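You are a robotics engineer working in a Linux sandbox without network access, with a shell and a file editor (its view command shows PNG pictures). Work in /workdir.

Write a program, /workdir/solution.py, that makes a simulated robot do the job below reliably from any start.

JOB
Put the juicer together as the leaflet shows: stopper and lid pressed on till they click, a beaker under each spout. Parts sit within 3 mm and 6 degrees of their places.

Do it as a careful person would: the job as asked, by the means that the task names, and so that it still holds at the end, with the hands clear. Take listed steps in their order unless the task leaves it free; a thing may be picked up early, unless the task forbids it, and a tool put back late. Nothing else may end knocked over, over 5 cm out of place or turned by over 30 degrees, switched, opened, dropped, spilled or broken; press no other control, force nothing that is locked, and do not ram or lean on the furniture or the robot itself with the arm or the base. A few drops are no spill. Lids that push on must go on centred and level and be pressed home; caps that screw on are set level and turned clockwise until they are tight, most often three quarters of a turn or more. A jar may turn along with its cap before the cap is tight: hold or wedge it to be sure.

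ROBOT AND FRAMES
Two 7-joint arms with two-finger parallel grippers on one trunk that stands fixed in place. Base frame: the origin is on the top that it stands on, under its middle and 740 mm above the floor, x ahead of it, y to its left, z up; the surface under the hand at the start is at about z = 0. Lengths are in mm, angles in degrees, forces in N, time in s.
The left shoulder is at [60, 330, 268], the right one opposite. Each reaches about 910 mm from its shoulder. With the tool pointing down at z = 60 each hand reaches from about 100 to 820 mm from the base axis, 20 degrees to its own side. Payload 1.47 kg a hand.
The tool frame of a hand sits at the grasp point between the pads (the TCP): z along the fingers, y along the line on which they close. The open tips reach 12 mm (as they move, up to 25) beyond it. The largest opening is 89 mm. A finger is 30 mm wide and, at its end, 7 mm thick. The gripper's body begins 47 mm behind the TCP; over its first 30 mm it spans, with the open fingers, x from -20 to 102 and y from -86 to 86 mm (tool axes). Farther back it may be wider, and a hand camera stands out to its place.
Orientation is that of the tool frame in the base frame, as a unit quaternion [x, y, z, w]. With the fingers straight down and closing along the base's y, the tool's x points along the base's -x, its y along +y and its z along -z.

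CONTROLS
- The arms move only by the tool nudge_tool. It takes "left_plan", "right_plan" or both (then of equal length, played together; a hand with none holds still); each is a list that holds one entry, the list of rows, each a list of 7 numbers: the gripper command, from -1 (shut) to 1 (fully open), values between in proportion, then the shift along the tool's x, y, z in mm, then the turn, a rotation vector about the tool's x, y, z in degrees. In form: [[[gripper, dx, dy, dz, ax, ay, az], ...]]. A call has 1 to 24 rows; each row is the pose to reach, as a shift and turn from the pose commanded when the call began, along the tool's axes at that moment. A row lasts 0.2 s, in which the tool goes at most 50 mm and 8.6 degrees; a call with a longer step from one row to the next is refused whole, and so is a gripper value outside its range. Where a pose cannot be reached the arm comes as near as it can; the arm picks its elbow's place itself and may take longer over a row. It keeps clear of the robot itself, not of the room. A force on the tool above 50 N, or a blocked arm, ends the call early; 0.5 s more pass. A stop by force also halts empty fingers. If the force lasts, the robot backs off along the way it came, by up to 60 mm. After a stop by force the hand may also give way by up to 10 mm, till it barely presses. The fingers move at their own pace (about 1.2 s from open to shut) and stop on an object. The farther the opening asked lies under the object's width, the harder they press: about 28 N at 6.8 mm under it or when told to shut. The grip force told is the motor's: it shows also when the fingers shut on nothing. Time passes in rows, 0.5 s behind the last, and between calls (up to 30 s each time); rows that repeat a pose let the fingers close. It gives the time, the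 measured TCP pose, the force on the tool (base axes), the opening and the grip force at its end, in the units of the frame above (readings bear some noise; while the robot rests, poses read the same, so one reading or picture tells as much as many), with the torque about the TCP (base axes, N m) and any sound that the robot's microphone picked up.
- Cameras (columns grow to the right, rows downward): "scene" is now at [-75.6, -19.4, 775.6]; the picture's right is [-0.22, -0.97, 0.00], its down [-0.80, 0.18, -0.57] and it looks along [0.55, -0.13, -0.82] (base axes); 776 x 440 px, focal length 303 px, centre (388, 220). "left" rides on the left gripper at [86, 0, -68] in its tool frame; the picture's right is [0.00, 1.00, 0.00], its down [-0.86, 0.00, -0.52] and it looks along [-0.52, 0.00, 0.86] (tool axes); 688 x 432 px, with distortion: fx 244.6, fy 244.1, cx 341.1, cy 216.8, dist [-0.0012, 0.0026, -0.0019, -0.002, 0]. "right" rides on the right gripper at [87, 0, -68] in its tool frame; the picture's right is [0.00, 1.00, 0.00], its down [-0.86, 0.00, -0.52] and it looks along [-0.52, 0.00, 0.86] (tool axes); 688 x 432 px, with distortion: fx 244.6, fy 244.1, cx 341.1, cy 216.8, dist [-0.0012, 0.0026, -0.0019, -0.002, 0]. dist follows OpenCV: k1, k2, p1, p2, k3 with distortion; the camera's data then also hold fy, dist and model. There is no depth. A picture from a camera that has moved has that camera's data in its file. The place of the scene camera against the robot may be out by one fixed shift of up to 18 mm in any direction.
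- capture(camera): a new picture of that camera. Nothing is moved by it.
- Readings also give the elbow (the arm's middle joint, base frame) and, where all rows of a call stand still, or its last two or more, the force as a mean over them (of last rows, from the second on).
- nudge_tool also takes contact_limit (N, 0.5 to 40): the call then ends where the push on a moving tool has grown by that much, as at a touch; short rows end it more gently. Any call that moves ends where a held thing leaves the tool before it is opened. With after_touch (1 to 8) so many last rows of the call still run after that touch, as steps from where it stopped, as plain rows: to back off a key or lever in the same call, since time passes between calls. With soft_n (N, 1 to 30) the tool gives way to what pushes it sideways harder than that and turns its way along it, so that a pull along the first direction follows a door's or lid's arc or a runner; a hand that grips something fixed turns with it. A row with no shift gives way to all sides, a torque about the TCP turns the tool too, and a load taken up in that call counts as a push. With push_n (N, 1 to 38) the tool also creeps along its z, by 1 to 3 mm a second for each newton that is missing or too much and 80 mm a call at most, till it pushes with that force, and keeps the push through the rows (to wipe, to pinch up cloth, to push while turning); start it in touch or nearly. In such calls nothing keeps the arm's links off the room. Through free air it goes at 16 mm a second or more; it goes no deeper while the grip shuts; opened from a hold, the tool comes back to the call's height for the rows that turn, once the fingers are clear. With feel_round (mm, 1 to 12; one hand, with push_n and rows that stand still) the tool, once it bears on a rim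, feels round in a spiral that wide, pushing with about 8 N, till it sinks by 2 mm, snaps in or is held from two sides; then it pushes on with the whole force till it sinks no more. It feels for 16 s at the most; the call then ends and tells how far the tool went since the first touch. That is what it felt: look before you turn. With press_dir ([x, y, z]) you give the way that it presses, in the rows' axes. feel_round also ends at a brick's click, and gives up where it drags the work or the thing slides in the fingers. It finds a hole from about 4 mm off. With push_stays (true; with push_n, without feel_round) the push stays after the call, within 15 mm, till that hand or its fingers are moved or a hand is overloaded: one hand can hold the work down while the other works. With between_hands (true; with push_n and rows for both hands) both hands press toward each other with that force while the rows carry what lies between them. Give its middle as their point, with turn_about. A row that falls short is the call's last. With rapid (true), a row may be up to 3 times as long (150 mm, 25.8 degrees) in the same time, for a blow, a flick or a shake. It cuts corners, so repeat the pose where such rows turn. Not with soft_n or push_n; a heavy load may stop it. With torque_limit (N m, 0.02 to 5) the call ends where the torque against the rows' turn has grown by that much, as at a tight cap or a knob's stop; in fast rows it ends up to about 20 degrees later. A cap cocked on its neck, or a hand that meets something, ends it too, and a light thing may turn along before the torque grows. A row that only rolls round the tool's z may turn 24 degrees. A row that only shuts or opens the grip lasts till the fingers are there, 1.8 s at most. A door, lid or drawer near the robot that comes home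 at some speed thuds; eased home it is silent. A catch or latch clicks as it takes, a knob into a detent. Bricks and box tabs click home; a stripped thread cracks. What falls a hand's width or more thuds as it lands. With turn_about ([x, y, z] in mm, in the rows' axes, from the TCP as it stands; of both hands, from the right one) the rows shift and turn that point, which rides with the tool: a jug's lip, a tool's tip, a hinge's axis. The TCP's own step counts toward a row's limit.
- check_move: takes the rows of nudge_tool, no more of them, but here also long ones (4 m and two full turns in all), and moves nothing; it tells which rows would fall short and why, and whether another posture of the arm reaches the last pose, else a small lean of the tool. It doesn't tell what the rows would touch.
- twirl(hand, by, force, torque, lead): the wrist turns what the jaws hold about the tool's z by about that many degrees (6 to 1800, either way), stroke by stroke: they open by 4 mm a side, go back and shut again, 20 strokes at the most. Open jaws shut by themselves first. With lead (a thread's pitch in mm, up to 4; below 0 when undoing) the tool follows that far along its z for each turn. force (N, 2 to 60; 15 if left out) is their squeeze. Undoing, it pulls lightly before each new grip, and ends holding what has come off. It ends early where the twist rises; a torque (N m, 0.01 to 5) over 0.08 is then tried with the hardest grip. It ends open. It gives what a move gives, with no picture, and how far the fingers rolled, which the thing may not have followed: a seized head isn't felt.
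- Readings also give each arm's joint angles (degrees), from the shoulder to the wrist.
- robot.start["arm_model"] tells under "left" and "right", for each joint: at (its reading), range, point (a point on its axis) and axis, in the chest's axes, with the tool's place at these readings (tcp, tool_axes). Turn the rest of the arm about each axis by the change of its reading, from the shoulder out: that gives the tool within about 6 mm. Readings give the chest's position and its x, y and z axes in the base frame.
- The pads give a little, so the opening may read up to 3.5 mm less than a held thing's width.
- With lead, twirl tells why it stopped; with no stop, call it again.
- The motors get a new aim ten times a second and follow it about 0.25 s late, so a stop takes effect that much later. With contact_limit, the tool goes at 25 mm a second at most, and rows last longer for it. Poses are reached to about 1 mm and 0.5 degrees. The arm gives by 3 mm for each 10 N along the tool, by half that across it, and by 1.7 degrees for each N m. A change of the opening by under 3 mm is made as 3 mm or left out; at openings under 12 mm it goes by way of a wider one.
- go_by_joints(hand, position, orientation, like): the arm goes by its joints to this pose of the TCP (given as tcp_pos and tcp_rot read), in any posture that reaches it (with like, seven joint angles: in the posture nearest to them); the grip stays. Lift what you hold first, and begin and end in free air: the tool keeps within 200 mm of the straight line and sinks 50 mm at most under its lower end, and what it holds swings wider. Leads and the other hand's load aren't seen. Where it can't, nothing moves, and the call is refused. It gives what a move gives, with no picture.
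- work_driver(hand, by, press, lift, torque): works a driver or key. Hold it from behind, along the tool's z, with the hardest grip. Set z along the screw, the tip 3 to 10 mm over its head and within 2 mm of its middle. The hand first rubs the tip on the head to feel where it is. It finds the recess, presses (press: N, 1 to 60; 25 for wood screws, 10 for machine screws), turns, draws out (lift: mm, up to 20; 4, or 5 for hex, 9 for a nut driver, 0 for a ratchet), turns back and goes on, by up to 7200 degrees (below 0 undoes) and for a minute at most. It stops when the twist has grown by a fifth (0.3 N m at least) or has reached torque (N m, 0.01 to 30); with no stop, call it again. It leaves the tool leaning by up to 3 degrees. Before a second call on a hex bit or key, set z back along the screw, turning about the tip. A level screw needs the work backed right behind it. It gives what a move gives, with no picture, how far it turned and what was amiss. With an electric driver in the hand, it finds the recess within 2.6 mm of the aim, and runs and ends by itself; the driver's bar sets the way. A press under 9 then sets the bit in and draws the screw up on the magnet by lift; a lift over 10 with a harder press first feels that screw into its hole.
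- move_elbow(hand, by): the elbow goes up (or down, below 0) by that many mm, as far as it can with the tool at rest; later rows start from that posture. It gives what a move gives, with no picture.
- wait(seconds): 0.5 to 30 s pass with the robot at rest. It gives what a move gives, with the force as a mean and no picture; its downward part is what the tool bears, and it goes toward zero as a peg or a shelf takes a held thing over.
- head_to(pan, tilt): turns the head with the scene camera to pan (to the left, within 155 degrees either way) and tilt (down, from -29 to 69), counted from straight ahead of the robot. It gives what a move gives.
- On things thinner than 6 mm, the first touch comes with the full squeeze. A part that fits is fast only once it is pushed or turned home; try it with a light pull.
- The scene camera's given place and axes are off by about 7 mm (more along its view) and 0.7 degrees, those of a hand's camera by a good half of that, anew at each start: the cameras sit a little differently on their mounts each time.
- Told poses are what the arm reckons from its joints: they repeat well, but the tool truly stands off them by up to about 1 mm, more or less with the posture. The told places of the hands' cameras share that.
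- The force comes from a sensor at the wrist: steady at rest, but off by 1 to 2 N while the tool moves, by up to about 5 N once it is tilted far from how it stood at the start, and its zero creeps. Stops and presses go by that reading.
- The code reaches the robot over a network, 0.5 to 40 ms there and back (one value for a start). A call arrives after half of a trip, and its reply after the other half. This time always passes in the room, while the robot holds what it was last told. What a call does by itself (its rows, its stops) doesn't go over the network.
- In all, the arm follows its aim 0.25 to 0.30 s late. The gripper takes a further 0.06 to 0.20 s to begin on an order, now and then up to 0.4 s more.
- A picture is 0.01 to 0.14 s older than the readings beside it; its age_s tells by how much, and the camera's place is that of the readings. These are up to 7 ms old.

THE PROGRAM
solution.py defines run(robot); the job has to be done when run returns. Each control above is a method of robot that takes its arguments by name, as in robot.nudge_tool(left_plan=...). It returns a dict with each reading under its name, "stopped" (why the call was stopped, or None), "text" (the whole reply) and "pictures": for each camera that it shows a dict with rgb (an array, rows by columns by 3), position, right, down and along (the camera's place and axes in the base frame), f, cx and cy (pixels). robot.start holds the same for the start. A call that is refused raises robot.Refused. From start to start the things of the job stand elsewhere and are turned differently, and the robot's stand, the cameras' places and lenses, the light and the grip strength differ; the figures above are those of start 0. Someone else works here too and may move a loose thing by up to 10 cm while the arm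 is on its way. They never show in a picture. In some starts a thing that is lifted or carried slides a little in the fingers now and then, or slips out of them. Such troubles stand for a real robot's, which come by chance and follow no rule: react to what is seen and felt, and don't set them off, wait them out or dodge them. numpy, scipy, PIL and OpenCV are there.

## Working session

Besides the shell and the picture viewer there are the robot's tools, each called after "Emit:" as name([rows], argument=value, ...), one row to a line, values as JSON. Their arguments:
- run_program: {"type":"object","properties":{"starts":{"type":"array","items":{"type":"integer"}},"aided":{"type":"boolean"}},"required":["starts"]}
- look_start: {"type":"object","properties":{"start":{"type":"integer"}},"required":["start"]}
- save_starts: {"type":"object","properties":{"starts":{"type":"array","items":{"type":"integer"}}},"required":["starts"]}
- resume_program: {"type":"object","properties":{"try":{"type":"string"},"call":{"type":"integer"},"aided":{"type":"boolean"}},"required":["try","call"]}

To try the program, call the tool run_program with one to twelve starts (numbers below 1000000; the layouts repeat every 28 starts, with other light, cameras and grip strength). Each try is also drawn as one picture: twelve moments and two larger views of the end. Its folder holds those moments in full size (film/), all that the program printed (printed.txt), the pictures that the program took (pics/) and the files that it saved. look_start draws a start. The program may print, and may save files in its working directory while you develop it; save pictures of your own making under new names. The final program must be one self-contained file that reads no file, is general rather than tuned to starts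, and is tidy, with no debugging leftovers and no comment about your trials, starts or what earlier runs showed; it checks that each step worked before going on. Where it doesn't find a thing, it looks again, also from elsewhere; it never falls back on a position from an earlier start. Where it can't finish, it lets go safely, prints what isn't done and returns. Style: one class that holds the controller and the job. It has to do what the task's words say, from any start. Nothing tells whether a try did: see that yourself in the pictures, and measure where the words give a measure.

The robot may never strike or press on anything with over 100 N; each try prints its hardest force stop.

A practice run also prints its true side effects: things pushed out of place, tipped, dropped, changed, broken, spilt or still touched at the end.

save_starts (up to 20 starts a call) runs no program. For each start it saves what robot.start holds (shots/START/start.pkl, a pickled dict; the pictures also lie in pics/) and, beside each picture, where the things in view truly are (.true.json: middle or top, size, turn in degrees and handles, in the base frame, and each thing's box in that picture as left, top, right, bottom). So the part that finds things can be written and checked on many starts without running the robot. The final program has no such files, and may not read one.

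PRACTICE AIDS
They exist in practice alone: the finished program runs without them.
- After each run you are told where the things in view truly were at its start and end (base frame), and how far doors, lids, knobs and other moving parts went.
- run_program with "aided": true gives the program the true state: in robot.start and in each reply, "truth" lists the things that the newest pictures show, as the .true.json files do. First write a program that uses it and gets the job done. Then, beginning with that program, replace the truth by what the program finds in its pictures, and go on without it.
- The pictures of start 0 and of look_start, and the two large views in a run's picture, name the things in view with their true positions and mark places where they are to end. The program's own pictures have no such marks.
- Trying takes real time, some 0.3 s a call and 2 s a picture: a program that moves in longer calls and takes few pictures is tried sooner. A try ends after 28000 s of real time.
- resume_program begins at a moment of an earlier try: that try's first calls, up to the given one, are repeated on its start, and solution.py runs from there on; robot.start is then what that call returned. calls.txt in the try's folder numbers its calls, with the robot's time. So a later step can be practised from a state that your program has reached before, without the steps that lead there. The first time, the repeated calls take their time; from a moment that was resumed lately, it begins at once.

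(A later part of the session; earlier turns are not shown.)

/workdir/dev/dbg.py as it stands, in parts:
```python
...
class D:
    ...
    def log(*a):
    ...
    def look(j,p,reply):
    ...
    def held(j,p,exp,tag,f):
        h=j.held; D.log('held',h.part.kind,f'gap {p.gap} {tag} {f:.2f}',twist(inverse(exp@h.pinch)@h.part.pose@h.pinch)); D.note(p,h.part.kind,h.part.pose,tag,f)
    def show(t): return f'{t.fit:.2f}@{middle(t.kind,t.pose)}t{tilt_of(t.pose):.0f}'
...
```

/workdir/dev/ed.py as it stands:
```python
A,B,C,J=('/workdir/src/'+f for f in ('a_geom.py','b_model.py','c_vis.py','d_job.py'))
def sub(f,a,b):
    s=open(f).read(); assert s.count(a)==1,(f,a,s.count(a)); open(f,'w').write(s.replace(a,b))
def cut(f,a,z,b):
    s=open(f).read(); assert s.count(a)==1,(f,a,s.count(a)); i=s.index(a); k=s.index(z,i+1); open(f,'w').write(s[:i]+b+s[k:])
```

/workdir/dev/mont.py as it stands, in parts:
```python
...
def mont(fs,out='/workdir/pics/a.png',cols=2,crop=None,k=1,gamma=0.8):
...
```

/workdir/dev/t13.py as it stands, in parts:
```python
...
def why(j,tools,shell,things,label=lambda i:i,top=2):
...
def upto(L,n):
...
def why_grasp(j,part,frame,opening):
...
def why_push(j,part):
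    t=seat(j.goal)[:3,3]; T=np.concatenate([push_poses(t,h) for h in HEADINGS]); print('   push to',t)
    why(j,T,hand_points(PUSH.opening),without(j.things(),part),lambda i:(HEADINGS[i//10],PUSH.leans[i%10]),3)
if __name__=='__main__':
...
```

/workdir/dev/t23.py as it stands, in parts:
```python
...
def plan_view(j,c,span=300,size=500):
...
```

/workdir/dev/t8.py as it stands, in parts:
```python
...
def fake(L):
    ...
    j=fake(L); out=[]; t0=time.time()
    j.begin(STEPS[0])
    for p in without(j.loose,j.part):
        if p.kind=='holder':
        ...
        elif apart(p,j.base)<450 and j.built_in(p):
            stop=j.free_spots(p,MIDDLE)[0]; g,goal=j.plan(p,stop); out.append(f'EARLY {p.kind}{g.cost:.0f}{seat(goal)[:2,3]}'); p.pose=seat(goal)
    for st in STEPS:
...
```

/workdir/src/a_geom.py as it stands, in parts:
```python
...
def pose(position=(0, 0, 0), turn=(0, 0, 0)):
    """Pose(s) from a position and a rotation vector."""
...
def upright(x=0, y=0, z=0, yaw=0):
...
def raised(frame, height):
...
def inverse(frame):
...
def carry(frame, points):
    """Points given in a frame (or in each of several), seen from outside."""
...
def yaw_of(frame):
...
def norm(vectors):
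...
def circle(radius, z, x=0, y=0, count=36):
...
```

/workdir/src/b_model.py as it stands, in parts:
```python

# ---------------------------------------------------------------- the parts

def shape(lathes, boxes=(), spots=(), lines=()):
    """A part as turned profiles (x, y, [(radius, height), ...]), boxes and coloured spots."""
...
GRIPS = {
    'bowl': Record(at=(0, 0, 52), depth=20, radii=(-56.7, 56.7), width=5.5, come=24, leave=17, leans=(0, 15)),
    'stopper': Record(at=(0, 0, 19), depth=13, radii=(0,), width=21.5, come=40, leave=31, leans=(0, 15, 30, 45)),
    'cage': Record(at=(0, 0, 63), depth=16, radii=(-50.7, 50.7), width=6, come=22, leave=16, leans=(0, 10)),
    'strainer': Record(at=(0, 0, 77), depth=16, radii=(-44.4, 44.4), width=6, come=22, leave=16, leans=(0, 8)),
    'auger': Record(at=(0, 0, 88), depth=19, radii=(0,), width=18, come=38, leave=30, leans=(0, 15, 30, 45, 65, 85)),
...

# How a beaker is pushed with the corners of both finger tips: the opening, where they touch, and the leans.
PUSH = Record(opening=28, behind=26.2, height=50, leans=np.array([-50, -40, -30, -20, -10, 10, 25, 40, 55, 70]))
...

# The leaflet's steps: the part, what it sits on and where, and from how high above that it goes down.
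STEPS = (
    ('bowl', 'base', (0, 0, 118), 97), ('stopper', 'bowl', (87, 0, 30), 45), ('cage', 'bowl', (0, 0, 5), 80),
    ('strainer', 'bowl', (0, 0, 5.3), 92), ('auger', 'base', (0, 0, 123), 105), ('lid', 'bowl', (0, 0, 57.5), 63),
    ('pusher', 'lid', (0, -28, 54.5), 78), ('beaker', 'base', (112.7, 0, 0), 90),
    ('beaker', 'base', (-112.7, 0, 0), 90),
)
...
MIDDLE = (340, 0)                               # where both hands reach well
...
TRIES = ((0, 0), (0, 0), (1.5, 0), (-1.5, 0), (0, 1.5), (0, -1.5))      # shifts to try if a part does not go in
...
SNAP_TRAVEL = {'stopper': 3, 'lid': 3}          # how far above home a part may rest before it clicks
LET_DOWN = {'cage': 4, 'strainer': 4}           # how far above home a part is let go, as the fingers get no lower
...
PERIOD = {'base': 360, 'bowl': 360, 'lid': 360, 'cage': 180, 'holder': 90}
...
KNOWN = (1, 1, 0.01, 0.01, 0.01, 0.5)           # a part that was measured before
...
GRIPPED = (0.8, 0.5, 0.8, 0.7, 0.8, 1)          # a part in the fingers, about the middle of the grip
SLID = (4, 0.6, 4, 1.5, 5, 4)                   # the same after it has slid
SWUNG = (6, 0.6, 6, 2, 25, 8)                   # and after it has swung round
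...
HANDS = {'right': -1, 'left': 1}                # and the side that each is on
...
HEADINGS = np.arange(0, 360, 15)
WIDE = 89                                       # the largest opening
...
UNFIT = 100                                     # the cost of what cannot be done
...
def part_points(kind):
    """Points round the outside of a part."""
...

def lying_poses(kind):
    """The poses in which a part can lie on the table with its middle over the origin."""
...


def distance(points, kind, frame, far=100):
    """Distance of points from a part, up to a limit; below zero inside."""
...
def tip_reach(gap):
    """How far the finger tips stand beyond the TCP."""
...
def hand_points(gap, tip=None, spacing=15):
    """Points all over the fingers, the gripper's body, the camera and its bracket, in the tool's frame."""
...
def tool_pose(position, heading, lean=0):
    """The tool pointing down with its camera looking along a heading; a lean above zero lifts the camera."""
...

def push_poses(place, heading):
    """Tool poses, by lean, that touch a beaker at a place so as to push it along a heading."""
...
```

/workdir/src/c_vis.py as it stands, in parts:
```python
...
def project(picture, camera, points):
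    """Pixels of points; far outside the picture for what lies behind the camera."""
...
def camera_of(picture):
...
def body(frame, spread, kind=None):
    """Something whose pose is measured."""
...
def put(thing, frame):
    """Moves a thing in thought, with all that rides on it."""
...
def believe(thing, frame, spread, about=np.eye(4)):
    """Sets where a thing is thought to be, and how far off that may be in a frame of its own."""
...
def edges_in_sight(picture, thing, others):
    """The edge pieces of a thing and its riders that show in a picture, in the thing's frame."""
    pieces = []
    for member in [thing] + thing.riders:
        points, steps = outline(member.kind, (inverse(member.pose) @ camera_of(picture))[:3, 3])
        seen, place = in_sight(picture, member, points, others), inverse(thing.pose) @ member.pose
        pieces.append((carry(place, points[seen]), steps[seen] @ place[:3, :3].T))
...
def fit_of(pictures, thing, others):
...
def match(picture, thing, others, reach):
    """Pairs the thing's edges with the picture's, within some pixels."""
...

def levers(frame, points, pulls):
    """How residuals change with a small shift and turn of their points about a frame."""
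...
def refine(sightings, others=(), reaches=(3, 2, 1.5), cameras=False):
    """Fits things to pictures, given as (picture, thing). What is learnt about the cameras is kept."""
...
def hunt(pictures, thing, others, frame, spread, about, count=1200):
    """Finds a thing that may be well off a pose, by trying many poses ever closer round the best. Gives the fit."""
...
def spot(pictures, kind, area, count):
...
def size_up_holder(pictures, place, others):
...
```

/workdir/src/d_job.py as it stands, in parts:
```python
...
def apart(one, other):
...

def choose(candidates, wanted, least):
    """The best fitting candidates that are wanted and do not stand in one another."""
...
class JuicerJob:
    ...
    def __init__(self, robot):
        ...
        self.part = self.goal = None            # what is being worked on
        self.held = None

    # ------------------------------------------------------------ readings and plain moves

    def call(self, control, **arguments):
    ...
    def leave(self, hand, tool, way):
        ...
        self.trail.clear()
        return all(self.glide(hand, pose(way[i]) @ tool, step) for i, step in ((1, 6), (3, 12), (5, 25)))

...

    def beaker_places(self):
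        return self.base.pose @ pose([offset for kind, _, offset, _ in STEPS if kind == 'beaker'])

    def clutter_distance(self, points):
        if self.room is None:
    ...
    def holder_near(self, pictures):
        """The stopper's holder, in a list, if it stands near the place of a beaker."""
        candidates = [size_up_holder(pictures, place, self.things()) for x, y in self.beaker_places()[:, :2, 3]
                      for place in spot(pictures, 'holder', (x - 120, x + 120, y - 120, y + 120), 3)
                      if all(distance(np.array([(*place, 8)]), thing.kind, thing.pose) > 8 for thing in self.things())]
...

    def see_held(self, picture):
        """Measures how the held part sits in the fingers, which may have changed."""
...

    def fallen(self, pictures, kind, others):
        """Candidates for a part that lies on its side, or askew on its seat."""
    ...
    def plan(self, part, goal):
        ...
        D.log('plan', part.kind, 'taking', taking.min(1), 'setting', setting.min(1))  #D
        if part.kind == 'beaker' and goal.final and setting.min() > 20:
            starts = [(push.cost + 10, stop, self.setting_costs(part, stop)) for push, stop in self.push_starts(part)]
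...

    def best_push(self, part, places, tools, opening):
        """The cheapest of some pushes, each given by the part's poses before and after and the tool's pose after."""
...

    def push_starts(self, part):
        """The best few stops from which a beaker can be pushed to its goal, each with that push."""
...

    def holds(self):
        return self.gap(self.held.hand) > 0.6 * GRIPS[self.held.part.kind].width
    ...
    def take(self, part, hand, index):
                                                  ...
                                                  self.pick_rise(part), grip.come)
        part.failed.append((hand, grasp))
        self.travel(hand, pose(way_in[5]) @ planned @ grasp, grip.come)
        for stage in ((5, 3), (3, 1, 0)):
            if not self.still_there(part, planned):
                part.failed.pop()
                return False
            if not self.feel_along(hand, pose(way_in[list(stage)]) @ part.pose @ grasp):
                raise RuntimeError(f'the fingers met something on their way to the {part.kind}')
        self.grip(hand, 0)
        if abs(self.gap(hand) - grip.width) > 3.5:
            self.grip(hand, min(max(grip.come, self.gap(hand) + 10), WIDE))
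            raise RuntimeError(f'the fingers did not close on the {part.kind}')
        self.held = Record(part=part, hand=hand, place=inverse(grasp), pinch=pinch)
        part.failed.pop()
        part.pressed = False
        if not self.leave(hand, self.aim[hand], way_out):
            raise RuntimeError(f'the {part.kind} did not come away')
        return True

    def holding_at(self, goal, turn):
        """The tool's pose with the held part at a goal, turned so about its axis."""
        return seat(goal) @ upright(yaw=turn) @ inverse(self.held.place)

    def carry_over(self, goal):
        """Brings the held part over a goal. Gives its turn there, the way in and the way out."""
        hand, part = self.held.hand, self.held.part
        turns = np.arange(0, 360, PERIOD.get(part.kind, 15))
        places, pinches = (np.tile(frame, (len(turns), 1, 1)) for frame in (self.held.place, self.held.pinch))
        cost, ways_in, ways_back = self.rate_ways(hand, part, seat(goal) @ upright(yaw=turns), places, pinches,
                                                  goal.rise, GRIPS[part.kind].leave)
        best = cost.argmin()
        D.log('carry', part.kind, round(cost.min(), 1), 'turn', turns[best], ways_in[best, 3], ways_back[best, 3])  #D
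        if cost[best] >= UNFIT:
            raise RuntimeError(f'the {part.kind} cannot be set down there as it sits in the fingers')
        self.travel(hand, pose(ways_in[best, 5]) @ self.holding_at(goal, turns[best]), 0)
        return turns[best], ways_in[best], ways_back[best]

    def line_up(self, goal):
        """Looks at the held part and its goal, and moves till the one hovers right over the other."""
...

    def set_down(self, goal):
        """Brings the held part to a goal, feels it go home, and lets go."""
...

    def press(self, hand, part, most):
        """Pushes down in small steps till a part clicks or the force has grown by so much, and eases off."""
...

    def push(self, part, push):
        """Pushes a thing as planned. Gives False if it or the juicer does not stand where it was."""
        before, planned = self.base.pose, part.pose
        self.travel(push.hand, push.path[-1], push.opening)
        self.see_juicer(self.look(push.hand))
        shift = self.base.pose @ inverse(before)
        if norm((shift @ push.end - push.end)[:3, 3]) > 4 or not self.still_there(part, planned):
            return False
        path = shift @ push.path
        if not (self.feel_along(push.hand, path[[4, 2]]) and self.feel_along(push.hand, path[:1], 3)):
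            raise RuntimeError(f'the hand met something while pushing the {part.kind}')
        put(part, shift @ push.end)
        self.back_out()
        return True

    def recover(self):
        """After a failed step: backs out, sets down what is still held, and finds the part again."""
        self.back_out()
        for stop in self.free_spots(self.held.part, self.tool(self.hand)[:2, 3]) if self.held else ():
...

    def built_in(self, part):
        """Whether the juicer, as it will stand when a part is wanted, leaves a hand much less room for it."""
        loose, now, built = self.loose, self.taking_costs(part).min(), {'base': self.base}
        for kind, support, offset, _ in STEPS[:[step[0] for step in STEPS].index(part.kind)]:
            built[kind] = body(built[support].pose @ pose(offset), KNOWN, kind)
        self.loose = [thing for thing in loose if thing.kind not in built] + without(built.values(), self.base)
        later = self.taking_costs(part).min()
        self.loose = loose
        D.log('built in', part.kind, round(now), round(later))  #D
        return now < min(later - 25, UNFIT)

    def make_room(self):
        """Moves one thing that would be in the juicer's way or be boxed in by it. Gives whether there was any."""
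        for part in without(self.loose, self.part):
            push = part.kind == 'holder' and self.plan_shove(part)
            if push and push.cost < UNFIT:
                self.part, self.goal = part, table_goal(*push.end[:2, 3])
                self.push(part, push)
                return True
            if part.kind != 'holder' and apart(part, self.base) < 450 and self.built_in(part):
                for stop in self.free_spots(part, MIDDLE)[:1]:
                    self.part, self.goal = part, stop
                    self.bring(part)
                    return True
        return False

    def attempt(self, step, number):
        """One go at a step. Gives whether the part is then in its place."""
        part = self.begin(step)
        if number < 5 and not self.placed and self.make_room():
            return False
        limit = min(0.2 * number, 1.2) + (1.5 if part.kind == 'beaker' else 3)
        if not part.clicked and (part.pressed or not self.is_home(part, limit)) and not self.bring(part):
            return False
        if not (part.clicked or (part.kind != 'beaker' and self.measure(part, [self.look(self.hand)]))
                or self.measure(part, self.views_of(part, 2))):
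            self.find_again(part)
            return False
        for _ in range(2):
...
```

View /workdir/pics/a.png

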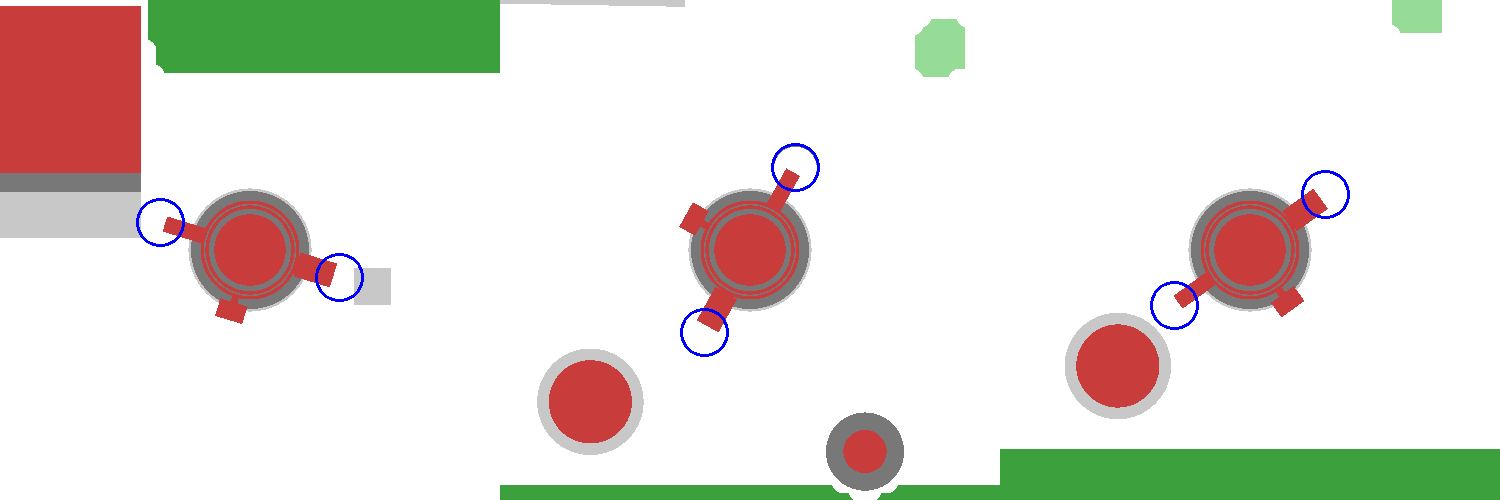

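```bash
cd /workdir && PYTHONPATH=dev python3 - <<'E'
from ed import *
cut(B,"# How a beaker is pushed with","# The leaflet's steps",'''# How a round thing is pushed with the corners of both finger tips: the opening and where they touch.
PUSHES = {'beaker': Record(opening=28, behind=26.2, height=50), 'base': Record(opening=50, behind=72, height=25)}
PUSH_LEANS = np.array([-50, -40, -30, -20, -10, 10, 25, 40, 55, 70])
SHOVE = 44                                      # how far a thing may be pushed out of the way

''')
cut(B,"def push_poses(","\n\n# ------",'''def pushes(kind, end, headings, lengths):
    """Pushes of a round thing along headings, each with all leans: its poses before and after, and the tool's after."""
    push, frames = PUSHES[kind], upright(*end[:2, 3], 0, headings)[:, None]
    starts = frames @ upright(x=-np.reshape(lengths, (-1, 1))) @ inverse(frames) @ end
    side = np.sign(PUSH_LEANS)
    tools = (frames @ upright(-push.behind, 0, push.height) @ tool_pose((0, 0, 0), 90 + 90 * side, PUSH_LEANS)
             @ upright(-12 * side, 0, 3 - tip_reach(push.opening)))
    return np.repeat(starts[:, 0], len(side), 0), np.tile(end, (tools[..., 0, 0].size, 1, 1)), np.vstack(tools)
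''')
sub(B,"def lying_poses(kind):",'''def beaker_places(base):
    return base @ pose([offset for kind, _, offset, _ in STEPS if kind == 'beaker'])


def lying_poses(kind):''')
sub(J,'''    def beaker_places(self):
        return self.base.pose @ pose([offset for kind, _, offset, _ in STEPS if kind == 'beaker'])

''','')
sub(J,'''        candidates = [size_up_holder(pictures, place, self.things()) for x, y in self.beaker_places()[:, :2, 3]
                      for place in spot(pictures, 'holder', (x - 120, x + 120, y - 120, y + 120), 3)''','''        candidates = [size_up_holder(pictures, place, self.things()) for x, y in beaker_places(self.base.pose)[:, :2, 3]
                      for place in spot(pictures, 'holder', (x - 140, x + 140, y - 140, y + 140), 3)''')
sub(J,"def choose(candidates,",'''def assembled(base, before):
    """The juicer on a base at some pose, as it will stand before a kind of part is put in."""
    built = {'base': body(base, KNOWN, 'base')}
    for kind, support, offset, _ in STEPS[:[step[0] for step in STEPS].index(before)]:
        built[kind] = body(built[support].pose @ pose(offset), KNOWN, kind)
    return list(built.values())


def choose(candidates,''')
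cut(J,"    def best_push(","    def push_starts(",'''    def best_push(self, kind, starts, ends, tools, others):
        """The cheapest of some pushes, each given by a thing's poses before and after and the tool's pose after."""
        opening = PUSHES[kind].opening if kind in PUSHES else 0
        shell, back = hand_points(opening), (starts - ends)[:, :3, 3]
        back *= 1 + 14 / norm(back)[:, None]
        paths = pose(np.stack([0 * back, back / 2, back, back + (0, 0, 40), back + (0, 0, 80)], 1)) @ tools[:, None]
        cost = self.either_hand(paths, shell, others) + norm(back) / 20
        for frames, poses, least in ((ends, paths[:, :1], -4), (starts, paths[:, 2:], 4)):
            points = carry(inverse(frames[:, None]) @ poses, shell)
            cost += UNFIT * (distance(points, kind, pose(), 10).min((1, 2)) < least)
        swept = carry(np.linspace(starts, ends, 4, axis=1), part_points(kind)).reshape(len(tools), -1, 3)
        cost += self.crowding(swept, 0, others + self.fixtures, 0, 8)
        side, best = np.unravel_index(cost.argmin(), cost.shape)
        return Record(cost=cost.min(), hand=list(HANDS)[side], path=paths[best], opening=opening, end=ends[best])

    def plan_push(self, part, place):
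        """The way to push a beaker from a place to its goal. The fingers centre it if it stands a little aside."""
        way = (seat(self.goal)[:3, 3] - place)[:2]
        turns = np.array([turn for turn in range(-45, 46, 15) if norm(way) * abs(np.sin(np.radians(turn))) < 2.5])
        options = pushes('beaker', seat(self.goal), np.degrees(np.arctan2(way[1], way[0])) + turns, norm(way) + 0.1)
        return self.best_push('beaker', *options, without(self.things(), part))

    def plan_shove(self, holder):
        """The way to push the stopper's holder off the beakers' places with the shut fingers; None if it is off."""
        beakers = carry(beaker_places(self.base.pose), circle(26, 8, count=72)).reshape(-1, 3)
        if distance(beakers, 'holder', holder.pose).min() > 3:
            return None
        options = []
        for start in holder.pose @ upright(yaw=np.arange(0, 360, 90)):
            clear = [end for end in start @ upright(x=np.arange(SHOVE - self.shoved, 0, -2))
                     if distance(beakers, 'holder', end).min() > 4]
            for end in clear[-6:][:1]:
                for (heading, behind), lean in product(((0, 15), (90, 8), (180, 15), (270, 8)), range(-30, 31, 15)):
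                    tool = tool_pose((-22.5 - behind, 0, 6 + abs(lean) / 4), heading, lean) @ upright(z=-tip_reach(0))
                    options.append((start, end, end @ tool))
        return options and self.best_push('holder', *np.swapaxes(options, 0, 1), without(self.things(), holder))

    def beaker_trouble(self, base):
        """With the base at some pose: the cost of pushing in the harder beaker, once the juicer is built."""
        others = assembled(base, 'beaker') + self.leaflets
        return max(self.best_push('beaker', *pushes('beaker', place, HEADINGS, 45), others).cost
                   for place in beaker_places(base))

    def plan_shift(self):
        """The way to push the bare base to where both beakers can be brought in; None if that is not needed.

        It is never pushed on the side of its switch.
        """
        base, options, now = self.base, [], self.beaker_trouble(self.base.pose)
        for turn, length in product(range(140, 401, 20), (25, SHOVE)) if now > 40 else ():
            end = base.pose @ upright(yaw=turn) @ upright(x=length, yaw=-turn)
            push = self.best_push('base', *pushes('base', end, [yaw_of(end) + turn], length),
                                  without(self.things(), base))
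            if push.cost < UNFIT:
                options.append((push.cost / 3 + self.beaker_trouble(end), push))
        D.log('shift', round(now), [(round(c), (p.end - base.pose)[:2, 3]) for c, p in options])  #D
        cost, push = min(options, key=lambda option: option[0], default=(np.inf, None))
        return push if cost < min(now - 15, UNFIT) else None

''')
sub(J,"        self.held = None\n\n    # ------------------------------------------------------------ readings","        self.held = None\n        self.shoved = 0                         # how far the holder has been pushed\n\n    # ------------------------------------------------------------ readings")
sub(J,"setting.min() > 20:","setting.min() > 12:")
# ---- in-hand template
sub(C,'''in the thing's frame."""
    pieces = []
    for member in''','''in the thing's frame."""
    if thing.edges:
        return thing.edges
    pieces = []
    for member in''')
sub(C,"def levers(frame,",'''def edges_as_seen(picture, thing, others):
    """A thing's edge pieces, each moved to where a picture shows it. They hold as long as it is seen from there."""
    points, found, normals, weight = match(picture, thing, others, 2.5)
    camera = inverse(thing.pose) @ camera_of(picture)
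    scale = carry(inverse(camera), points)[:, 2:] / picture.focal
    shifts, steps = found - project(picture, camera, points), 6 * weight[:, None] * normals[:, ::-1] * (1, -1)
    return points + (shifts * scale) @ camera[:3, :2].T, (steps * scale) @ camera[:3, :2].T


def levers(frame,''')
cut(J,"    def see_held(","    def fallen(",'''    def learn_held(self, part, hand, place, pinch):
        """Measures a part that was just gripped, and keeps how it looks in the fingers."""
        picture, others, seen = self.look(hand), without(self.things(), part), body(pose(), GRIPPED, part.kind)
        believe(seen, picture.tool @ place, GRIPPED, pinch)
        refine([(picture, seen)], others)
        seen.edges = edges_as_seen(picture, seen, others)
        self.held = Record(part=part, hand=hand, place=inverse(picture.tool) @ seen.pose, pinch=pinch, seen=seen)
        D.held(self, picture, picture.tool @ place, 'first', fit_of([picture], seen, others))  #D

    def see_held(self, picture):
        """Measures how the held part sits in the fingers, which may have changed."""
        held, seen, expected = self.held, self.held.seen, picture.tool @ self.held.place
        believe(seen, expected, GRIPPED, held.pinch)
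        refine([(picture, seen)])
        best, best_fit = seen.pose, fit_of([picture], seen, [])
        D.held(self, picture, expected, 'steady', best_fit)  #D
        for spread in (SLID, SWUNG):
            if best_fit < 0.7:
                fit = hunt([picture], seen, [], expected, spread, held.pinch)
                D.held(self, picture, expected, 'SLID' if fit > best_fit + 0.06 else 'slid', fit)  #D
                if fit > best_fit + 0.06:
                    best, best_fit = seen.pose, fit
        put(held.part, best)
        held.place = inverse(picture.tool) @ best

''')
cut(J,"        part.failed.append((hand, grasp))","    def line_up(",'''        self.travel(hand, pose(way_in[5]) @ planned @ grasp, grip.come)
        for stage in ((5, 3), (3, 1, 0)):
            if not self.still_there(part, planned):
                return False
            if not self.feel_along(hand, pose(way_in[list(stage)]) @ part.pose @ grasp):
                self.fail(planned @ grasp, f'the fingers met something on their way to the {part.kind}')
        self.grip(hand, 0)
        if abs(self.gap(hand) - grip.width) > 3.5:
            self.grip(hand, min(max(grip.come, self.gap(hand) + 10), WIDE))
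            self.fail(planned @ grasp, f'the fingers did not close on the {part.kind}')
        self.learn_held(part, hand, inverse(grasp), pinch)
        part.pressed = False
        if not self.leave(hand, self.aim[hand], way_out):
            self.fail(planned @ grasp, f'the {part.kind} did not come away')
        return True

    def holding_at(self, goal, turn):
        """The tool's pose with the held part at a goal, turned so about its axis."""
        return parting(self.held.part, goal) @ upright(yaw=turn) @ inverse(self.held.place)

    def carry_over(self, goal):
        """Brings the held part over a goal. Gives its turn there, the way in and the way out."""
        hand, part = self.held.hand, self.held.part
        turns = np.arange(0, 360, PERIOD.get(part.kind, 15))
        places, pinches = (np.tile(frame, (len(turns), 1, 1)) for frame in (self.held.place, self.held.pinch))
        for slack in (0, 2.5):
            cost, ways_in, ways_back = self.rate_ways(hand, part, parting(part, goal) @ upright(yaw=turns), places,
                                                      pinches, goal.rise, GRIPS[part.kind].leave, slack)
            best = cost.argmin()
            D.log('carry', part.kind, round(cost.min(), 1), 'turn', turns[best], ways_in[best, 3], ways_back[best, 3])  #D
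            if cost[best] < UNFIT:
                self.travel(hand, pose(ways_in[best, 5]) @ self.holding_at(goal, turns[best]), 0)
                return turns[best], ways_in[best], ways_back[best]
        raise RuntimeError(f'the {part.kind} cannot be set down there as it sits in the fingers')

''')
cut(J,"    def set_down(","    def press(",'''    def lower(self, goal, home, way):
        """Lowers the held part along a way till it rests, and presses a stopper in. Gives whether it is home."""
        hand, part = self.held.hand, self.held.part
        proud = SNAP_TRAVEL.get(part.kind, 0) * goal.final
        if (self.feel_along(hand, pose([*way, (0, 0, proud + 6)]) @ home)
                and self.feel_along(hand, [home], 1.5, 4) and not (goal.final and part.kind in LET_DOWN)):
            self.feel_along(hand, [raised(home, -6)], 1.5, 4)
        self.check_hold()
        short = self.tool(hand)[:3, 3] - home[:3, 3]
        D.log('set', part.kind, 'short', short, self.reading[hand + '_contact_force'])  #D
        if norm(short[:2]) > 4 or not -4.5 < short[2] < proud + 5.5:
            return part.clicked
        if part.kind == 'stopper' and goal.final:
            self.press(hand, part, 30)
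            return part.clicked or -5 < self.tool(hand)[2, 3] - home[2, 3] < 3
        return True

    def set_down(self, goal):
        """Brings the held part to a goal, feels it go home, and lets go."""
        hand, part = self.held.hand, self.held.part
        for aside in TRIES:
            turn, way_in, way_out = self.line_up(goal)
            home = pose((*aside, 0)) @ self.holding_at(goal, turn)
            if self.lower(goal, home, way_in[[5, 3] if any(aside) else [3]]):
                break
            self.back_out()
        else:
            self.fail(home, f'the {part.kind} does not go into its place')
        self.grip(hand, GRIPS[part.kind].leave)
        self.held = None
        put(part, seat(goal) @ upright(yaw=turn))
        self.leave(hand, self.aim[hand], way_out)

''')
cut(J,"    def push(self, part, push):","    def recover(",'''    def push(self, part, push):
        """Pushes a thing as planned. Gives False if it or the juicer does not stand where it was."""
        before, planned = self.base.pose, part.pose
        self.travel(push.hand, push.path[-1], push.opening)
        self.see_juicer(self.look(push.hand))
        shift = self.base.pose @ inverse(before)
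        if norm((shift @ push.end - push.end)[:3, 3]) > 4 or not self.still_there(part, planned):
            return False
        path = shift @ push.path
        done = (self.feel_along(push.hand, path[[4, 2]])
                and self.feel_along(push.hand, path[:1], 3, 25 if part is self.base else 6))
        put(part, shift @ push.end if done else part.pose)
        self.back_out()
        if not done and part is not self.base:
            self.fail(path[0], f'the hand met something while pushing the {part.kind}')
        return True

''')
sub(J,"    def holds(self):",'''    def fail(self, tool, trouble):
        """Ends a step, and keeps the hand at work from poses like this one where it can."""
        self.barred[self.hand].append(tool)
        raise RuntimeError(trouble)

    def holds(self):''')
sub(J,'''        return all(self.glide(hand, pose(way[i]) @ tool, step) for i, step in ((1, 6), (3, 12), (5, 25)))''',
'''        return all(self.glide(hand, pose(way[i]) @ tool, *pace) for i, *pace in ((1, 6), (3, 5, 12), (5, 25)))''')
cut(J,"    def built_in(","        limit = min(",'''    def built_in(self, part):
        """Whether the juicer, as it will stand when a part is wanted, leaves a hand much less room for it."""
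        loose, now, built = self.loose, self.taking_costs(part).min(), assembled(self.base.pose, part.kind)[1:]
        self.loose = [thing for thing in loose if all(thing.kind != other.kind for other in built)] + built
        later = self.taking_costs(part).min()
        self.loose = loose
        D.log('built in', part.kind, round(now), round(later))  #D
        return now < min(later - 25, UNFIT)

    def make_room(self):
        """Moves the base if it stands too tight, or else a thing that would be in the juicer's way or boxed in by it.

        Gives whether anything was to be moved.
        """
        push = self.tours < 3 and self.plan_shift()
        if push:
            if self.push(self.base, push):
                self.survey()
            return True
        for part in without(self.loose, self.part):
            push = part.kind == 'holder' and self.plan_shove(part)
            if push and push.cost < UNFIT:
                self.part, self.goal, start = part, table_goal(*push.end[:2, 3]), part.pose
                self.shoved += self.push(part, push) * norm((push.end - start)[:2, 3])
                return True
            if part.kind != 'holder' and apart(part, self.base) < 450 and self.built_in(part):
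                for stop in self.free_spots(part, MIDDLE)[:1]:
                    self.part, self.goal = part, stop
                    self.bring(part)
                    return True
        return False

    def attempt(self, step, number):
        """One go at a step. Gives whether the part is then in its place."""
        part = self.begin(step)
        if number < 6 and not self.placed and self.make_room():
            return False
''')
E
sed -i 's/twist(inverse(exp@h.pinch)@h.part.pose@h.pinch)); D.note(p,h.part.kind,h.part.pose,tag,f)/twist(inverse(exp@h.pinch)@h.seen.pose@h.pinch)); D.note(p,h.part.kind,h.seen.pose,tag,f)/' dev/dbg.py
cd dev; python3 - <<'E'
s=open('t8.py').read()
s=s.replace("    j.begin(STEPS[0])\n","    j.begin(STEPS[0]); out.append(f'T{j.beaker_trouble(j.base.pose):.0f}'); q=j.plan_shift()\n    if q: out.append(f'SHIFT{q.hand[0]}{q.cost:.0f}{(q.end-j.base.pose)[:2,3]}'); j.base.pose=q.end\n")
open('t8.py','w').write(s)
s=open('t13.py').read()
s=s.replace("T=np.concatenate([push_poses(t,h) for h in HEADINGS])","T=pushes('beaker',seat(j.goal),HEADINGS,45)[2]").replace("PUSH.opening","28").replace("PUSH.leans","PUSH_LEANS")
open('t13.py','w').write(s)
E
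export OMP_NUM_THREADS=1; (python3 t8.py 0 7 22 > /tmp/a.txt 2>&1 &  python3 t8.py 8 6 25 > /tmp/b.txt 2>&1; wait); cat /tmp/a.txt /tmp/b.txt
```

```text
0 R T132 SHOVEr9[-44.   0.] bowl:r1/-15 stop:r5/0 cage:r7/0 stra:r7/0 auge:r1/-15 lid:r0/0 push:r1/0 beak:XXXXX beak:r12/-30 26s
7 R T7 bowl:r9/0 stop:r18/-30 cage:r9/0 stra:r7/0 auge:r0/0 lid:r9/0 push:r1/0 beak:r5/-30>PUSHr8 beak:r11/-30 18s
22 R T3 EARLY stopper7[340. -20.] SHOVEr10[-44.   0.] bowl:r0/0 stop:r5/0 cage:r7/0 stra:r7/0 auge:r0/0 lid:r1/0 push:r2/0 beak:r6/-30 beak:r12/-30 14s
8 R T107 SHIFTr12[43.  8.] bowl:r0/0 stop:r5/0 cage:r8/0 stra:l14/0 auge:l12/-30 lid:r2/0 push:l7/-30 beak:l14/-30 beak:l8/-30>PUSHr24 26s
6 R T3 bowl:r0/0 stop:r7/0 cage:r7/0 stra:r7/0 auge:l9/15 lid:r3/0 push:r3/-30 beak:l20/-30 beak:r5/-30>PUSHr3 25s
25 R T6 EARLY stopper15[ 380. -100.] bowl:r1/0 stop:r8/-15 cage:r7/0 stra:r7/0 auge:r19/30 lid:r0/0 push:r5/30 beak:r5/-30 beak:l40/-30 15s
```

```bash
cd /workdir/dev; cat > t24.py <<'E'
from t13 import *
j=fake(0); j.begin(STEPS[0]); base=j.base
for turn in range(140,401,20):
    o=[]
    for length in (25,44,65):
        end = base.pose @ upright(yaw=turn) @ upright(x=length, yaw=-turn)
        P=pushes('base', end, [yaw_of(end) + turn], length)
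        push = j.best_push('base', *P, without(j.things(), base)); o.append((round(push.cost),round(j.beaker_trouble(end))))
    print(turn,(end-base.pose)[:2,3],o)
    if turn in (140,160,180): why(j,P[2],hand_points(50),without(j.things(),base),lambda i:PUSH_LEANS[i],2)
E
OMP_NUM_THREADS=1 python3 t24.py | cut -c1-170; OMP_NUM_THREADS=1 python3 t8.py -v 25 | tail -8 | cut -c1-200
```

```text
140 [-55. -35.] [(109, 3), (109, 3), (109, 3)]
     right -10 {}
     right -20 {'h.tab': 11}
     left 10 {'a.clut': -22, 'a.wall': -29}
     left -10 {'a.clut': -22, 'a.wall': -29}
160 [-39. -52.] [(111, 3), (110, 3), (120, 3)]
     right -10 {'h.leaflet200': 0}
     right -20 {'h.leaflet200': -13, 'h.tab': 11}
     left 10 {'a.clut': 6, 'a.wall': -1}
     left -10 {'h.leaflet200': 0, 'a.clut': 5, 'a.wall': -2}
180 [-19. -62.] [(110, 3), (110, 3), (120, 3)]
     right 10 {}
     right 25 {'h.tab': 9}
     left 10 {}
     left 25 {'h.tab': 9, 'a.tab': 5}
200 [  3. -65.] [(109, 4), (117, 3), (122, 3)]
220 [ 25. -60.] [(108, 4), (118, 3), (115, 3)]
240 [ 44. -48.] [(307, 7), (308, 3), (310, 3)]
260 [ 58. -30.] [(203, 108), (204, 9), (205, 7)]
280 [65. -8.] [(202, 225), (203, 220), (204, 114)]
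300 [63. 15.] [(202, 265), (203, 296), (204, 334)]
320 [55. 35.] [(6, 217), (7, 417), (8, 568)]
340 [39. 52.] [(4, 221), (5, 463), (7, 622)]
360 [19. 62.] [(4, 222), (5, 291), (123, 393)]
380 [-3. 65.] [(4, 190), (5, 225), (15, 220)]
400 [-25.  60.] [(4, 176), (5, 168), (7, 145)]
         -> right 0.0 lean 0 True
       plan pusher taking [2. 8.] setting [1. 1.]
         -> right 4.5 lean 30 True
       plan beaker taking [0. 6.] setting [4. 4.]
         -> right 5.1 lean -30 True
       plan beaker taking [27. 32.] setting [12.  5.]
         -> left 40.1 lean -30 True
25 R T6 EARLY stopper15[ 380. -100.] bowl:r1/0 stop:r8/-15 cage:r7/0 stra:r7/0 auge:r19/30 lid:r0/0 push:r5/30 beak:r5/-30 beak:l40/-30 14s
```

```bash
cd /workdir/dev; cat > t24.py <<'E'
from t13 import *
j=fake(0); j.begin(STEPS[0]); base=j.base; others=without(j.things(),base)
for turn in (140,180,200,220):
    length=25
    end = base.pose @ upright(yaw=turn) @ upright(x=length, yaw=-turn)
    starts,ends,tools=pushes('base', end, [yaw_of(end) + turn], length)
    shell, back = hand_points(50), (starts - ends)[:, :3, 3]
    back *= 1 + 14 / norm(back)[:, None]
    paths = pose(np.stack([0 * back, back / 2, back, back + (0, 0, 40), back + (0, 0, 80)], 1)) @ tools[:, None]
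    print(turn,j.either_hand(paths, shell, others)[0])
    for frames, poses, least in ((ends, paths[:, :1], -4), (starts, paths[:, 2:], 4)):
        print('   ',distance(carry(inverse(frames[:, None]) @ poses, shell),'base', pose(), 10).min((1, 2)))
E
OMP_NUM_THREADS=1 python3 t24.py | cut -c1-170
```

```text
140 [211. 211. 107. 320. 157. 230. 236. 241. 242. 243.]
    [-2. -2. -2. -1. -3. -8. -2. -2. -2. -1.]
    [10. 10. 10.  8. -1. -8. -2. 10. 10. 10.]
180 [108. 111. 399. 285. 194. 118. 200. 114. 210. 211.]
    [-2. -2. -2. -1. -3. -8. -2. -2. -2. -1.]
    [10. 10. 10.  8. -1. -8. -2. 10. 10. 10.]
200 [454. 282. 261. 234. 120. 117. 244. 279. 112. 127.]
    [-2. -2. -2. -1. -3. -8. -2. -2. -2. -1.]
    [10. 10. 10.  8. -1. -8. -2. 10. 10. 10.]
220 [333. 187. 167. 115.   8.   1. 115. 120. 109. 274.]
    [-2. -2. -2. -1. -3. -8. -2. -2. -2. -1.]
    [10. 10. 10.  8. -1. -8. -2. 10. 10. 10.]
```

```bash
cd /workdir/dev; sed -i "s/behind=72, height=25/behind=72.3, height=55/" ../src/b_model.py; sed -i "s/^PUSH_LEANS = .*/PUSH_LEANS = np.array([-50, -40, -30, -20, -10, -3, 3, 12, 25, 40, 55, 70])/" ../src/b_model.py; sed -i 's/i\/\/10\],PUSH_LEANS\[i%10\]/i\/\/12],PUSH_LEANS[i%12]/' t13.py; OMP_NUM_THREADS=1 python3 t24.py | cut -c1-170;  OMP_NUM_THREADS=1 python3 t8.py -v 0 8 | grep "shift\|^[0-9]" | cut -c1-600
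```

```text
140 [213. 211. 108. 319. 158. 127. 229. 231. 235. 241. 242. 244.]
    [-1. -1. -1. -1. -1. -1. -1. -1. -1. -1. -1. -1.]
    [10. 10. 10. 10. 10. 10.  5.  6. 10. 10. 10. 10.]
180 [109. 378. 271. 189. 132. 109.   0. 115. 154. 241. 211. 212.]
    [-1. -1. -1. -1. -1. -1. -1. -1. -1. -1. -1. -1.]
    [10. 10. 10. 10. 10. 10.  5.  6. 10. 10. 10. 10.]
200 [246. 227. 119.   7.   0.   0.   0.   0.  10. 226. 247. 118.]
    [-1. -1. -1. -1. -1. -1. -1. -1. -1. -1. -1. -1.]
    [10. 10. 10. 10. 10. 10.  5.  6. 10. 10. 10. 10.]
220 [198. 146. 113.   6.   0.   0.   0.   0.   0. 110. 114. 133.]
    [-1. -1. -1. -1. -1. -7. -7. -1. -1. -1. -1. -1.]
    [10. 10. 10. 10. 10.  1.  1.  6. 10. 10. 10. 10.]
       shift 132 [(4, array([ -7., -24.])), (4, array([-13., -42.])), (4, array([  1., -25.])), (4, array([  2., -44.])), (4, array([ 10., -23.])), (4, array([ 17., -41.])), (218, array([21., 14.])), (418, array([37., 24.])), (221, array([15., 20.])), (464, array([26., 35.])), (223, array([ 7., 24.])), (292, array([13., 42.])), (191, array([-1., 25.])), (226, array([-2., 44.])), (177, array([-10.,  23.])), (169, array([-17.,  41.]))]
0 R T132 SHIFTr2[ -7. -24.] SHOVEl112[  0. -44.] bowl:r1/-15 stop:r5/0 cage:r7/0 stra:r7/0 auge:r1/-15 lid:r0/0 push:r1/0 beak:r2/-15>PUSHr3 beak:r2/-15>PUSHr4 36s
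       shift 107 [(104, array([-9., 23.])), (104, array([-16.,  41.])), (104, array([-16.,  19.])), (108, array([-29.,  33.])), (104, array([-22.,  12.])), (107, array([-38.,  21.])), (104, array([-25.,   4.])), (108, array([-43.,   7.])), (104, array([-25.,  -5.])), (107, array([-43.,  -8.])), (107, array([25.,  5.])), (22, array([43.,  8.]))]
8 R T107 SHIFTr3[43.  8.] bowl:r0/0 stop:r5/0 cage:r8/0 stra:l14/0 auge:l12/-30 lid:r2/0 push:l7/-30 beak:l14/-30 beak:l8/-30>PUSHr24 26s
```

```bash
cd /workdir && PYTHONPATH=dev python3 - <<'E'
from ed import *
cut(J,"    def make_room(self):","    def attempt(",'''    def make_room(self):
        """Moves the holder or the base if a beaker would have no room, or a part that the juicer would box in.

        Gives whether anything was to be moved.
        """
        for holder in self.holders():
            push, start = self.plan_shove(holder), holder.pose
            if push and push.cost < UNFIT:
                self.part, self.goal = holder, table_goal(*push.end[:2, 3])
                self.shoved += self.push(holder, push) * norm((push.end - start)[:2, 3])
                return True
        push = self.tours < 3 and self.plan_shift()
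        if push:
            if self.push(self.base, push):
                self.survey()
            return True
        for part in without(self.loose, self.part, *self.holders()):
            if apart(part, self.base) < 450 and self.built_in(part):
                for stop in self.free_spots(part, MIDDLE)[:1]:
                    self.part, self.goal = part, stop
                    self.bring(part)
                    return True
        return False

''')
sub(J,"assembled(base, 'beaker') + self.leaflets","assembled(base, 'beaker') + self.leaflets + self.holders()")
sub(J,"    def clutter_distance(",'''    def holders(self):
        return [thing for thing in self.loose if thing.kind == 'holder']

    def clutter_distance(''')
sub(J,"options.append((push.cost / 3 + self.beaker_trouble(end), push))","options.append((push.cost / 3 + self.beaker_trouble(end), push))")
s=open('dev/t8.py').read()
a=s.index("    j.begin(STEPS[0]); out"); b=s.index("            stop=j.free_spots")
s=s[:a]+'''    j.begin(STEPS[0])
    for p in j.holders():
        q=j.plan_shove(p)
        if q: out.append(f'SHOVE{q.hand[0]}{q.cost:.0f}{(q.end-p.pose)[:2,3]}'); p.pose=q.end
    out.append(f'T{j.beaker_trouble(j.base.pose):.0f}'); q=j.plan_shift()
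    if q: out.append(f'SHIFT{q.hand[0]}{q.cost:.0f}{(q.end-j.base.pose)[:2,3]}'); j.base.pose=q.end
    for p in without(j.loose,j.part,*j.holders()):
        if apart(p,j.base)<450 and j.built_in(p):
'''+s[b:]
open('dev/t8.py','w').write(s)
E
cd dev; export OMP_NUM_THREADS=1; (python3 t8.py $(seq 0 13) > /tmp/a.txt 2>&1 &  python3 t8.py $(seq 14 27) > /tmp/b.txt 2>&1; wait); cat /tmp/a.txt /tmp/b.txt | sed 's/bowl:/b:/; s/stop:/s:/; s/cage:/c:/; s/stra:/st:/; s/auge:/a:/; s/lid:/l:/; s/push:/p:/; s/beak:/B:/g'
```

```text
0 R SHOVEr9[-44.   0.] T132 SHIFTr3[ 17. -41.] b:r1/-15 s:r5/0 c:r7/0 st:r7/0 a:r1/-15 l:r0/0 p:r1/0 B:r1/-15>PUSHr3 B:r5/-30 33s
1  T3 b:r1/-15 s:r7/0 c:r15/0 st:r7/0 a:r1/-15 l:r0/0 p:r1/0 B:r5/-30 B:r5/-30 15s
2  T4 b:r1/-15 s:r5/0 c:r7/0 st:r7/0 a:r0/0 l:r0/0 p:r1/0 B:r5/-30 B:r1/-15>PUSHr5 17s
3 R T5 b:r1/-15 s:r13/0 c:r7/0 st:r7/0 a:r8/-30 l:r0/0 p:r1/0 B:r5/-30 B:r4/-30>PUSHr7 17s
4 R T3 b:r0/0 s:r8/-15 c:r7/0 st:r7/0 a:r1/-15 l:r0/0 p:r1/0 B:r3/-30>PUSHr5 B:r5/-30 15s
5  T6 b:r0/0 s:r5/0 c:r7/0 st:r7/0 a:l3/-15 l:r4/-30 p:r2/0 B:l4/-30>PUSHr16 B:r5/-30 16s
6 R T3 b:r0/0 s:r7/0 c:r7/0 st:r7/0 a:l9/15 l:r3/0 p:r3/-30 B:l20/-30 B:r5/-30>PUSHr3 18s
7 R T7 b:r9/0 s:r18/-30 c:r9/0 st:r7/0 a:r0/0 l:r9/0 p:r1/0 B:r5/-30>PUSHr8 B:r11/-30 15s
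8 R T107 SHIFTr3[43.  8.] b:r0/0 s:r5/0 c:r8/0 st:l14/0 a:l12/-30 l:r2/0 p:l7/-30 B:l14/-30 B:l8/-30>PUSHr24 24s
9  T3 b:r0/0 s:r11/-30 c:r7/0 st:r7/0 a:r2/-15 l:r0/0 p:r1/0 B:r5/-30 B:r11/-30 13s
10  T5 b:r0/0 s:r5/0 c:r7/0 st:r7/0 a:r1/15 l:r0/0 p:l14/30 B:r3/-15>PUSHr6 B:l27/-30 19s
11  T5 b:r0/0 s:r5/0 c:r7/0 st:l9/0 a:l1/15 l:r2/0 p:r11/-45 B:r0/-15>PUSHr6 B:r5/-30 18s
12  T3 b:r0/0 s:r5/0 c:r8/0 st:r7/0 a:l4/-15 l:r2/0 p:r37/30 B:r5/-30 B:r7/-30 15s
13 R T3 b:r1/-15 s:l7/0 c:l7/0 st:r9/0 a:r0/0 l:r0/0 p:l7/-30 B:r7/-30 B:r8/-30 14s
14  T3 b:r0/0 s:r8/-15 c:r27/-10>r7/0 st:r7/0 a:r0/0 l:r0/0 p:r1/0 B:r2/-30>PUSHr3 B:r5/-30 18s
15  T3 b:r1/-15 s:r5/0 c:r7/0 st:r7/0 a:l4/-15 l:r3/0 p:l12/-15 B:r18/-30 B:r5/-30 21s
16  T3 b:r0/0 s:r5/0 c:r8/0 st:r7/0 a:r0/0 l:r0/0 p:r1/0 B:r5/-30 B:r5/-30 18s
17  T3 b:r0/0 s:r5/0 c:r7/0 st:r7/0 a:r0/0 l:r0/0 p:r1/0 B:r5/-30 B:r5/-30 13s
18  T3 b:r1/-15 s:r5/0 c:r7/0 st:r7/0 a:r2/-15 l:r1/-15 p:r2/-15 B:r14/-30 B:r5/-30 17s
19  T3 b:r1/-15 s:r5/0 c:r7/0 st:r7/0 a:l3/-15 l:r2/0 p:r2/-15 B:r5/-30 B:r0/0>PUSHr3 18s
20 R T3 b:r1/-15 s:l7/0 c:l7/0 st:l7/0 a:l1/-15 l:r2/0 p:r2/-15 B:PUSHr4 B:r5/-30 16s
21  T3 b:r1/0 s:r5/0 c:r7/0 st:r7/0 a:r0/0 l:r0/0 p:r2/-15 B:r5/-30 B:r7/-30 15s
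22 R SHOVEr10[-44.   0.] T3 EARLY stopper7[340. -20.] b:r0/0 s:r5/0 c:r7/0 st:r7/0 a:r0/0 l:r1/0 p:r2/0 B:r6/-30 B:r12/-30 14s
23  T5 b:r0/0 s:r5/0 c:r7/0 st:r7/0 a:l13/-30 l:r3/-15 p:r1/0 B:r3/-15>PUSHr5 B:r5/-30 14s
24 R T3 b:r0/0 s:r8/-15 c:r7/0 st:r7/0 a:r1/-15 l:r0/0 p:r1/0 B:r5/-30 B:r1/-15>PUSHr4 18s
25 R T6 EARLY stopper15[ 380. -100.] b:r1/0 s:r8/-15 c:r7/0 st:r7/0 a:r19/30 l:r0/0 p:r5/30 B:r5/-30 B:l40/-30 15s
26  T7 b:r0/0 s:r5/0 c:r10/0 st:r7/0 a:l3/-15 l:l0/0 p:r6/30 B:r5/-30 B:l10/-30 14s
27 R T24 b:r0/0 s:r8/-15 c:r7/0 st:r7/0 a:r0/0 l:r0/0 p:r1/0 B:r5/-30 B:XXXXX 15s
```

```bash
cd /workdir/dev; export OMP_NUM_THREADS=1; python3 t8.py -v 27 | tail -5 | cut -c1-200; cat > t24.py <<'E'
from t23 import *
j,p=upto(27,8); print(j.base.pose[:2,3],yaw_of(j.base.pose)); why_push(j,p); why_grasp(j,p,seat(j.goal),68)
for d in (25,45,70):
    P=circle(d,0,*seat(j.goal)[:2,3],24); print(d,[round(j.plan_push(p,x).cost) for x in P])
j2,p2=upto(25,8)
mont([plan_view(j,j.base.pose[:2,3]),plan_view(j2,p2.pose[:2,3])],cols=2,gamma=1); why_grasp(j2,p2,p2.pose,74)
E
python3 t24.py | cut -c1-190
```

```text
         -> right 5.4 lean -30 True
       plan beaker taking [ 0. 11.] setting [216. 308.]
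         push starts [(33, 216), (34, 214), (35, 207)]
         -> right 219.6 lean -60 True
27 R T24 bowl:r0/0 stop:r8/-15 cage:r7/0 stra:r7/0 auge:r0/0 lid:r0/0 push:r1/0 beak:r5/-30 beak:XXXXX 15s
[ 562. -250.] -179.0
   push to [ 675. -248.    0.]
     right (90, 55) {'h.base-249': 14, 'h.wall': 8}
     right (90, 70) {'h.tab': 13, 'h.wall': 8}
     right (90, -40) {'h.base-249': 8, 'h.wall': 8}
     left (300, -30) {'h.base-249': -16, 'h.bowl-249': -3, 'h.cage-249': -3, 'h.strainer-249': 0, 'h.auger-249': 4, 'h.lid-249': -9, 'h.leaflet100': -28, 'a.clut': -23, 'a.base-249': -2, 'a.
     left (300, -40) {'h.base-249': -16, 'h.bowl-249': -2, 'h.cage-249': -3, 'h.strainer-249': 5, 'h.auger-249': 10, 'h.lid-249': 5, 'h.leaflet100': -35, 'a.base-249': -38, 'a.bowl-249': -12
     left (300, 40) {'h.base-249': -16, 'h.bowl-249': -2, 'h.cage-249': -3, 'h.strainer-249': 5, 'h.auger-249': 10, 'h.lid-249': 5, 'h.leaflet100': -21, 'a.base-249': -38, 'a.bowl-249': -13,
   beaker [ 675. -248.    0.]
     right (-60, 75) {'h.clut': 6, 'h.base-249': -10, 'h.bowl-249': -2, 'h.cage-249': -2, 'h.strainer-249': -8, 'h.auger-249': -3, 'h.lid-249': 9, 'h.wall': -1}
     right (60, -104) {'h.clut': 6, 'h.base-249': -10, 'h.bowl-249': -2, 'h.cage-249': -2, 'h.strainer-249': -8, 'h.auger-249': -3, 'h.lid-249': 9, 'h.wall': -1}
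     left (75, 121) {'h.base-249': -16, 'h.bowl-249': -3, 'h.cage-249': -3, 'h.strainer-249': 0, 'h.auger-249': 2, 'h.lid-249': 11, 'h.leaflet100': -31, 'a.clut': -7, 'a.base-249': -17, 'a.b
     left (-75, -59) {'h.base-249': -16, 'h.bowl-249': -3, 'h.cage-249': -3, 'h.strainer-249': 0, 'h.auger-249': 2, 'h.leaflet100': -31, 'h.tab': -5, 'a.clut': -7, 'a.base-249': -17, 'a.bowl
25 [117, 117, 115, 111, 111, 107, 108, 111, 120, 238, 259, 281, 285, 277, 363, 238, 119, 120, 23, 108, 108, 113, 113, 116]
45 [340, 138, 131, 124, 113, 108, 108, 111, 233, 294, 378, 452, 492, 456, 389, 303, 238, 121, 24, 109, 114, 121, 132, 137]
70 [393, 387, 371, 349, 128, 114, 109, 111, 234, 342, 540, 600, 595, 595, 570, 363, 240, 122, 25, 112, 128, 349, 371, 387]Traceback (most recent call last):
  File "/workdir/dev/t24.py", line 6, in <module>
    mont([plan_view(j,j.base.pose[:2,3]),plan_view(j2,p2.pose[:2,3])],cols=2,gamma=1); why_grasp(j2,p2,p2.pose,74)
          ~~~~~~~~~^^^^^^^^^^^^^^^^^^^^^
  File "/workdir/dev/t23.py", line 7, in plan_view
    for b in j.beaker_places(): cv2.circle(im,(int((c[1]+span-b[1,3])/2/span*size),int((c[0]+span-b[0,3])/2/span*size)),int(28.6/2/span*size),(255,0,0),2)
             ^^^^^^^^^^^^^^^
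AttributeError: 'JuicerJob' object has no attribute 'beaker_places'
```

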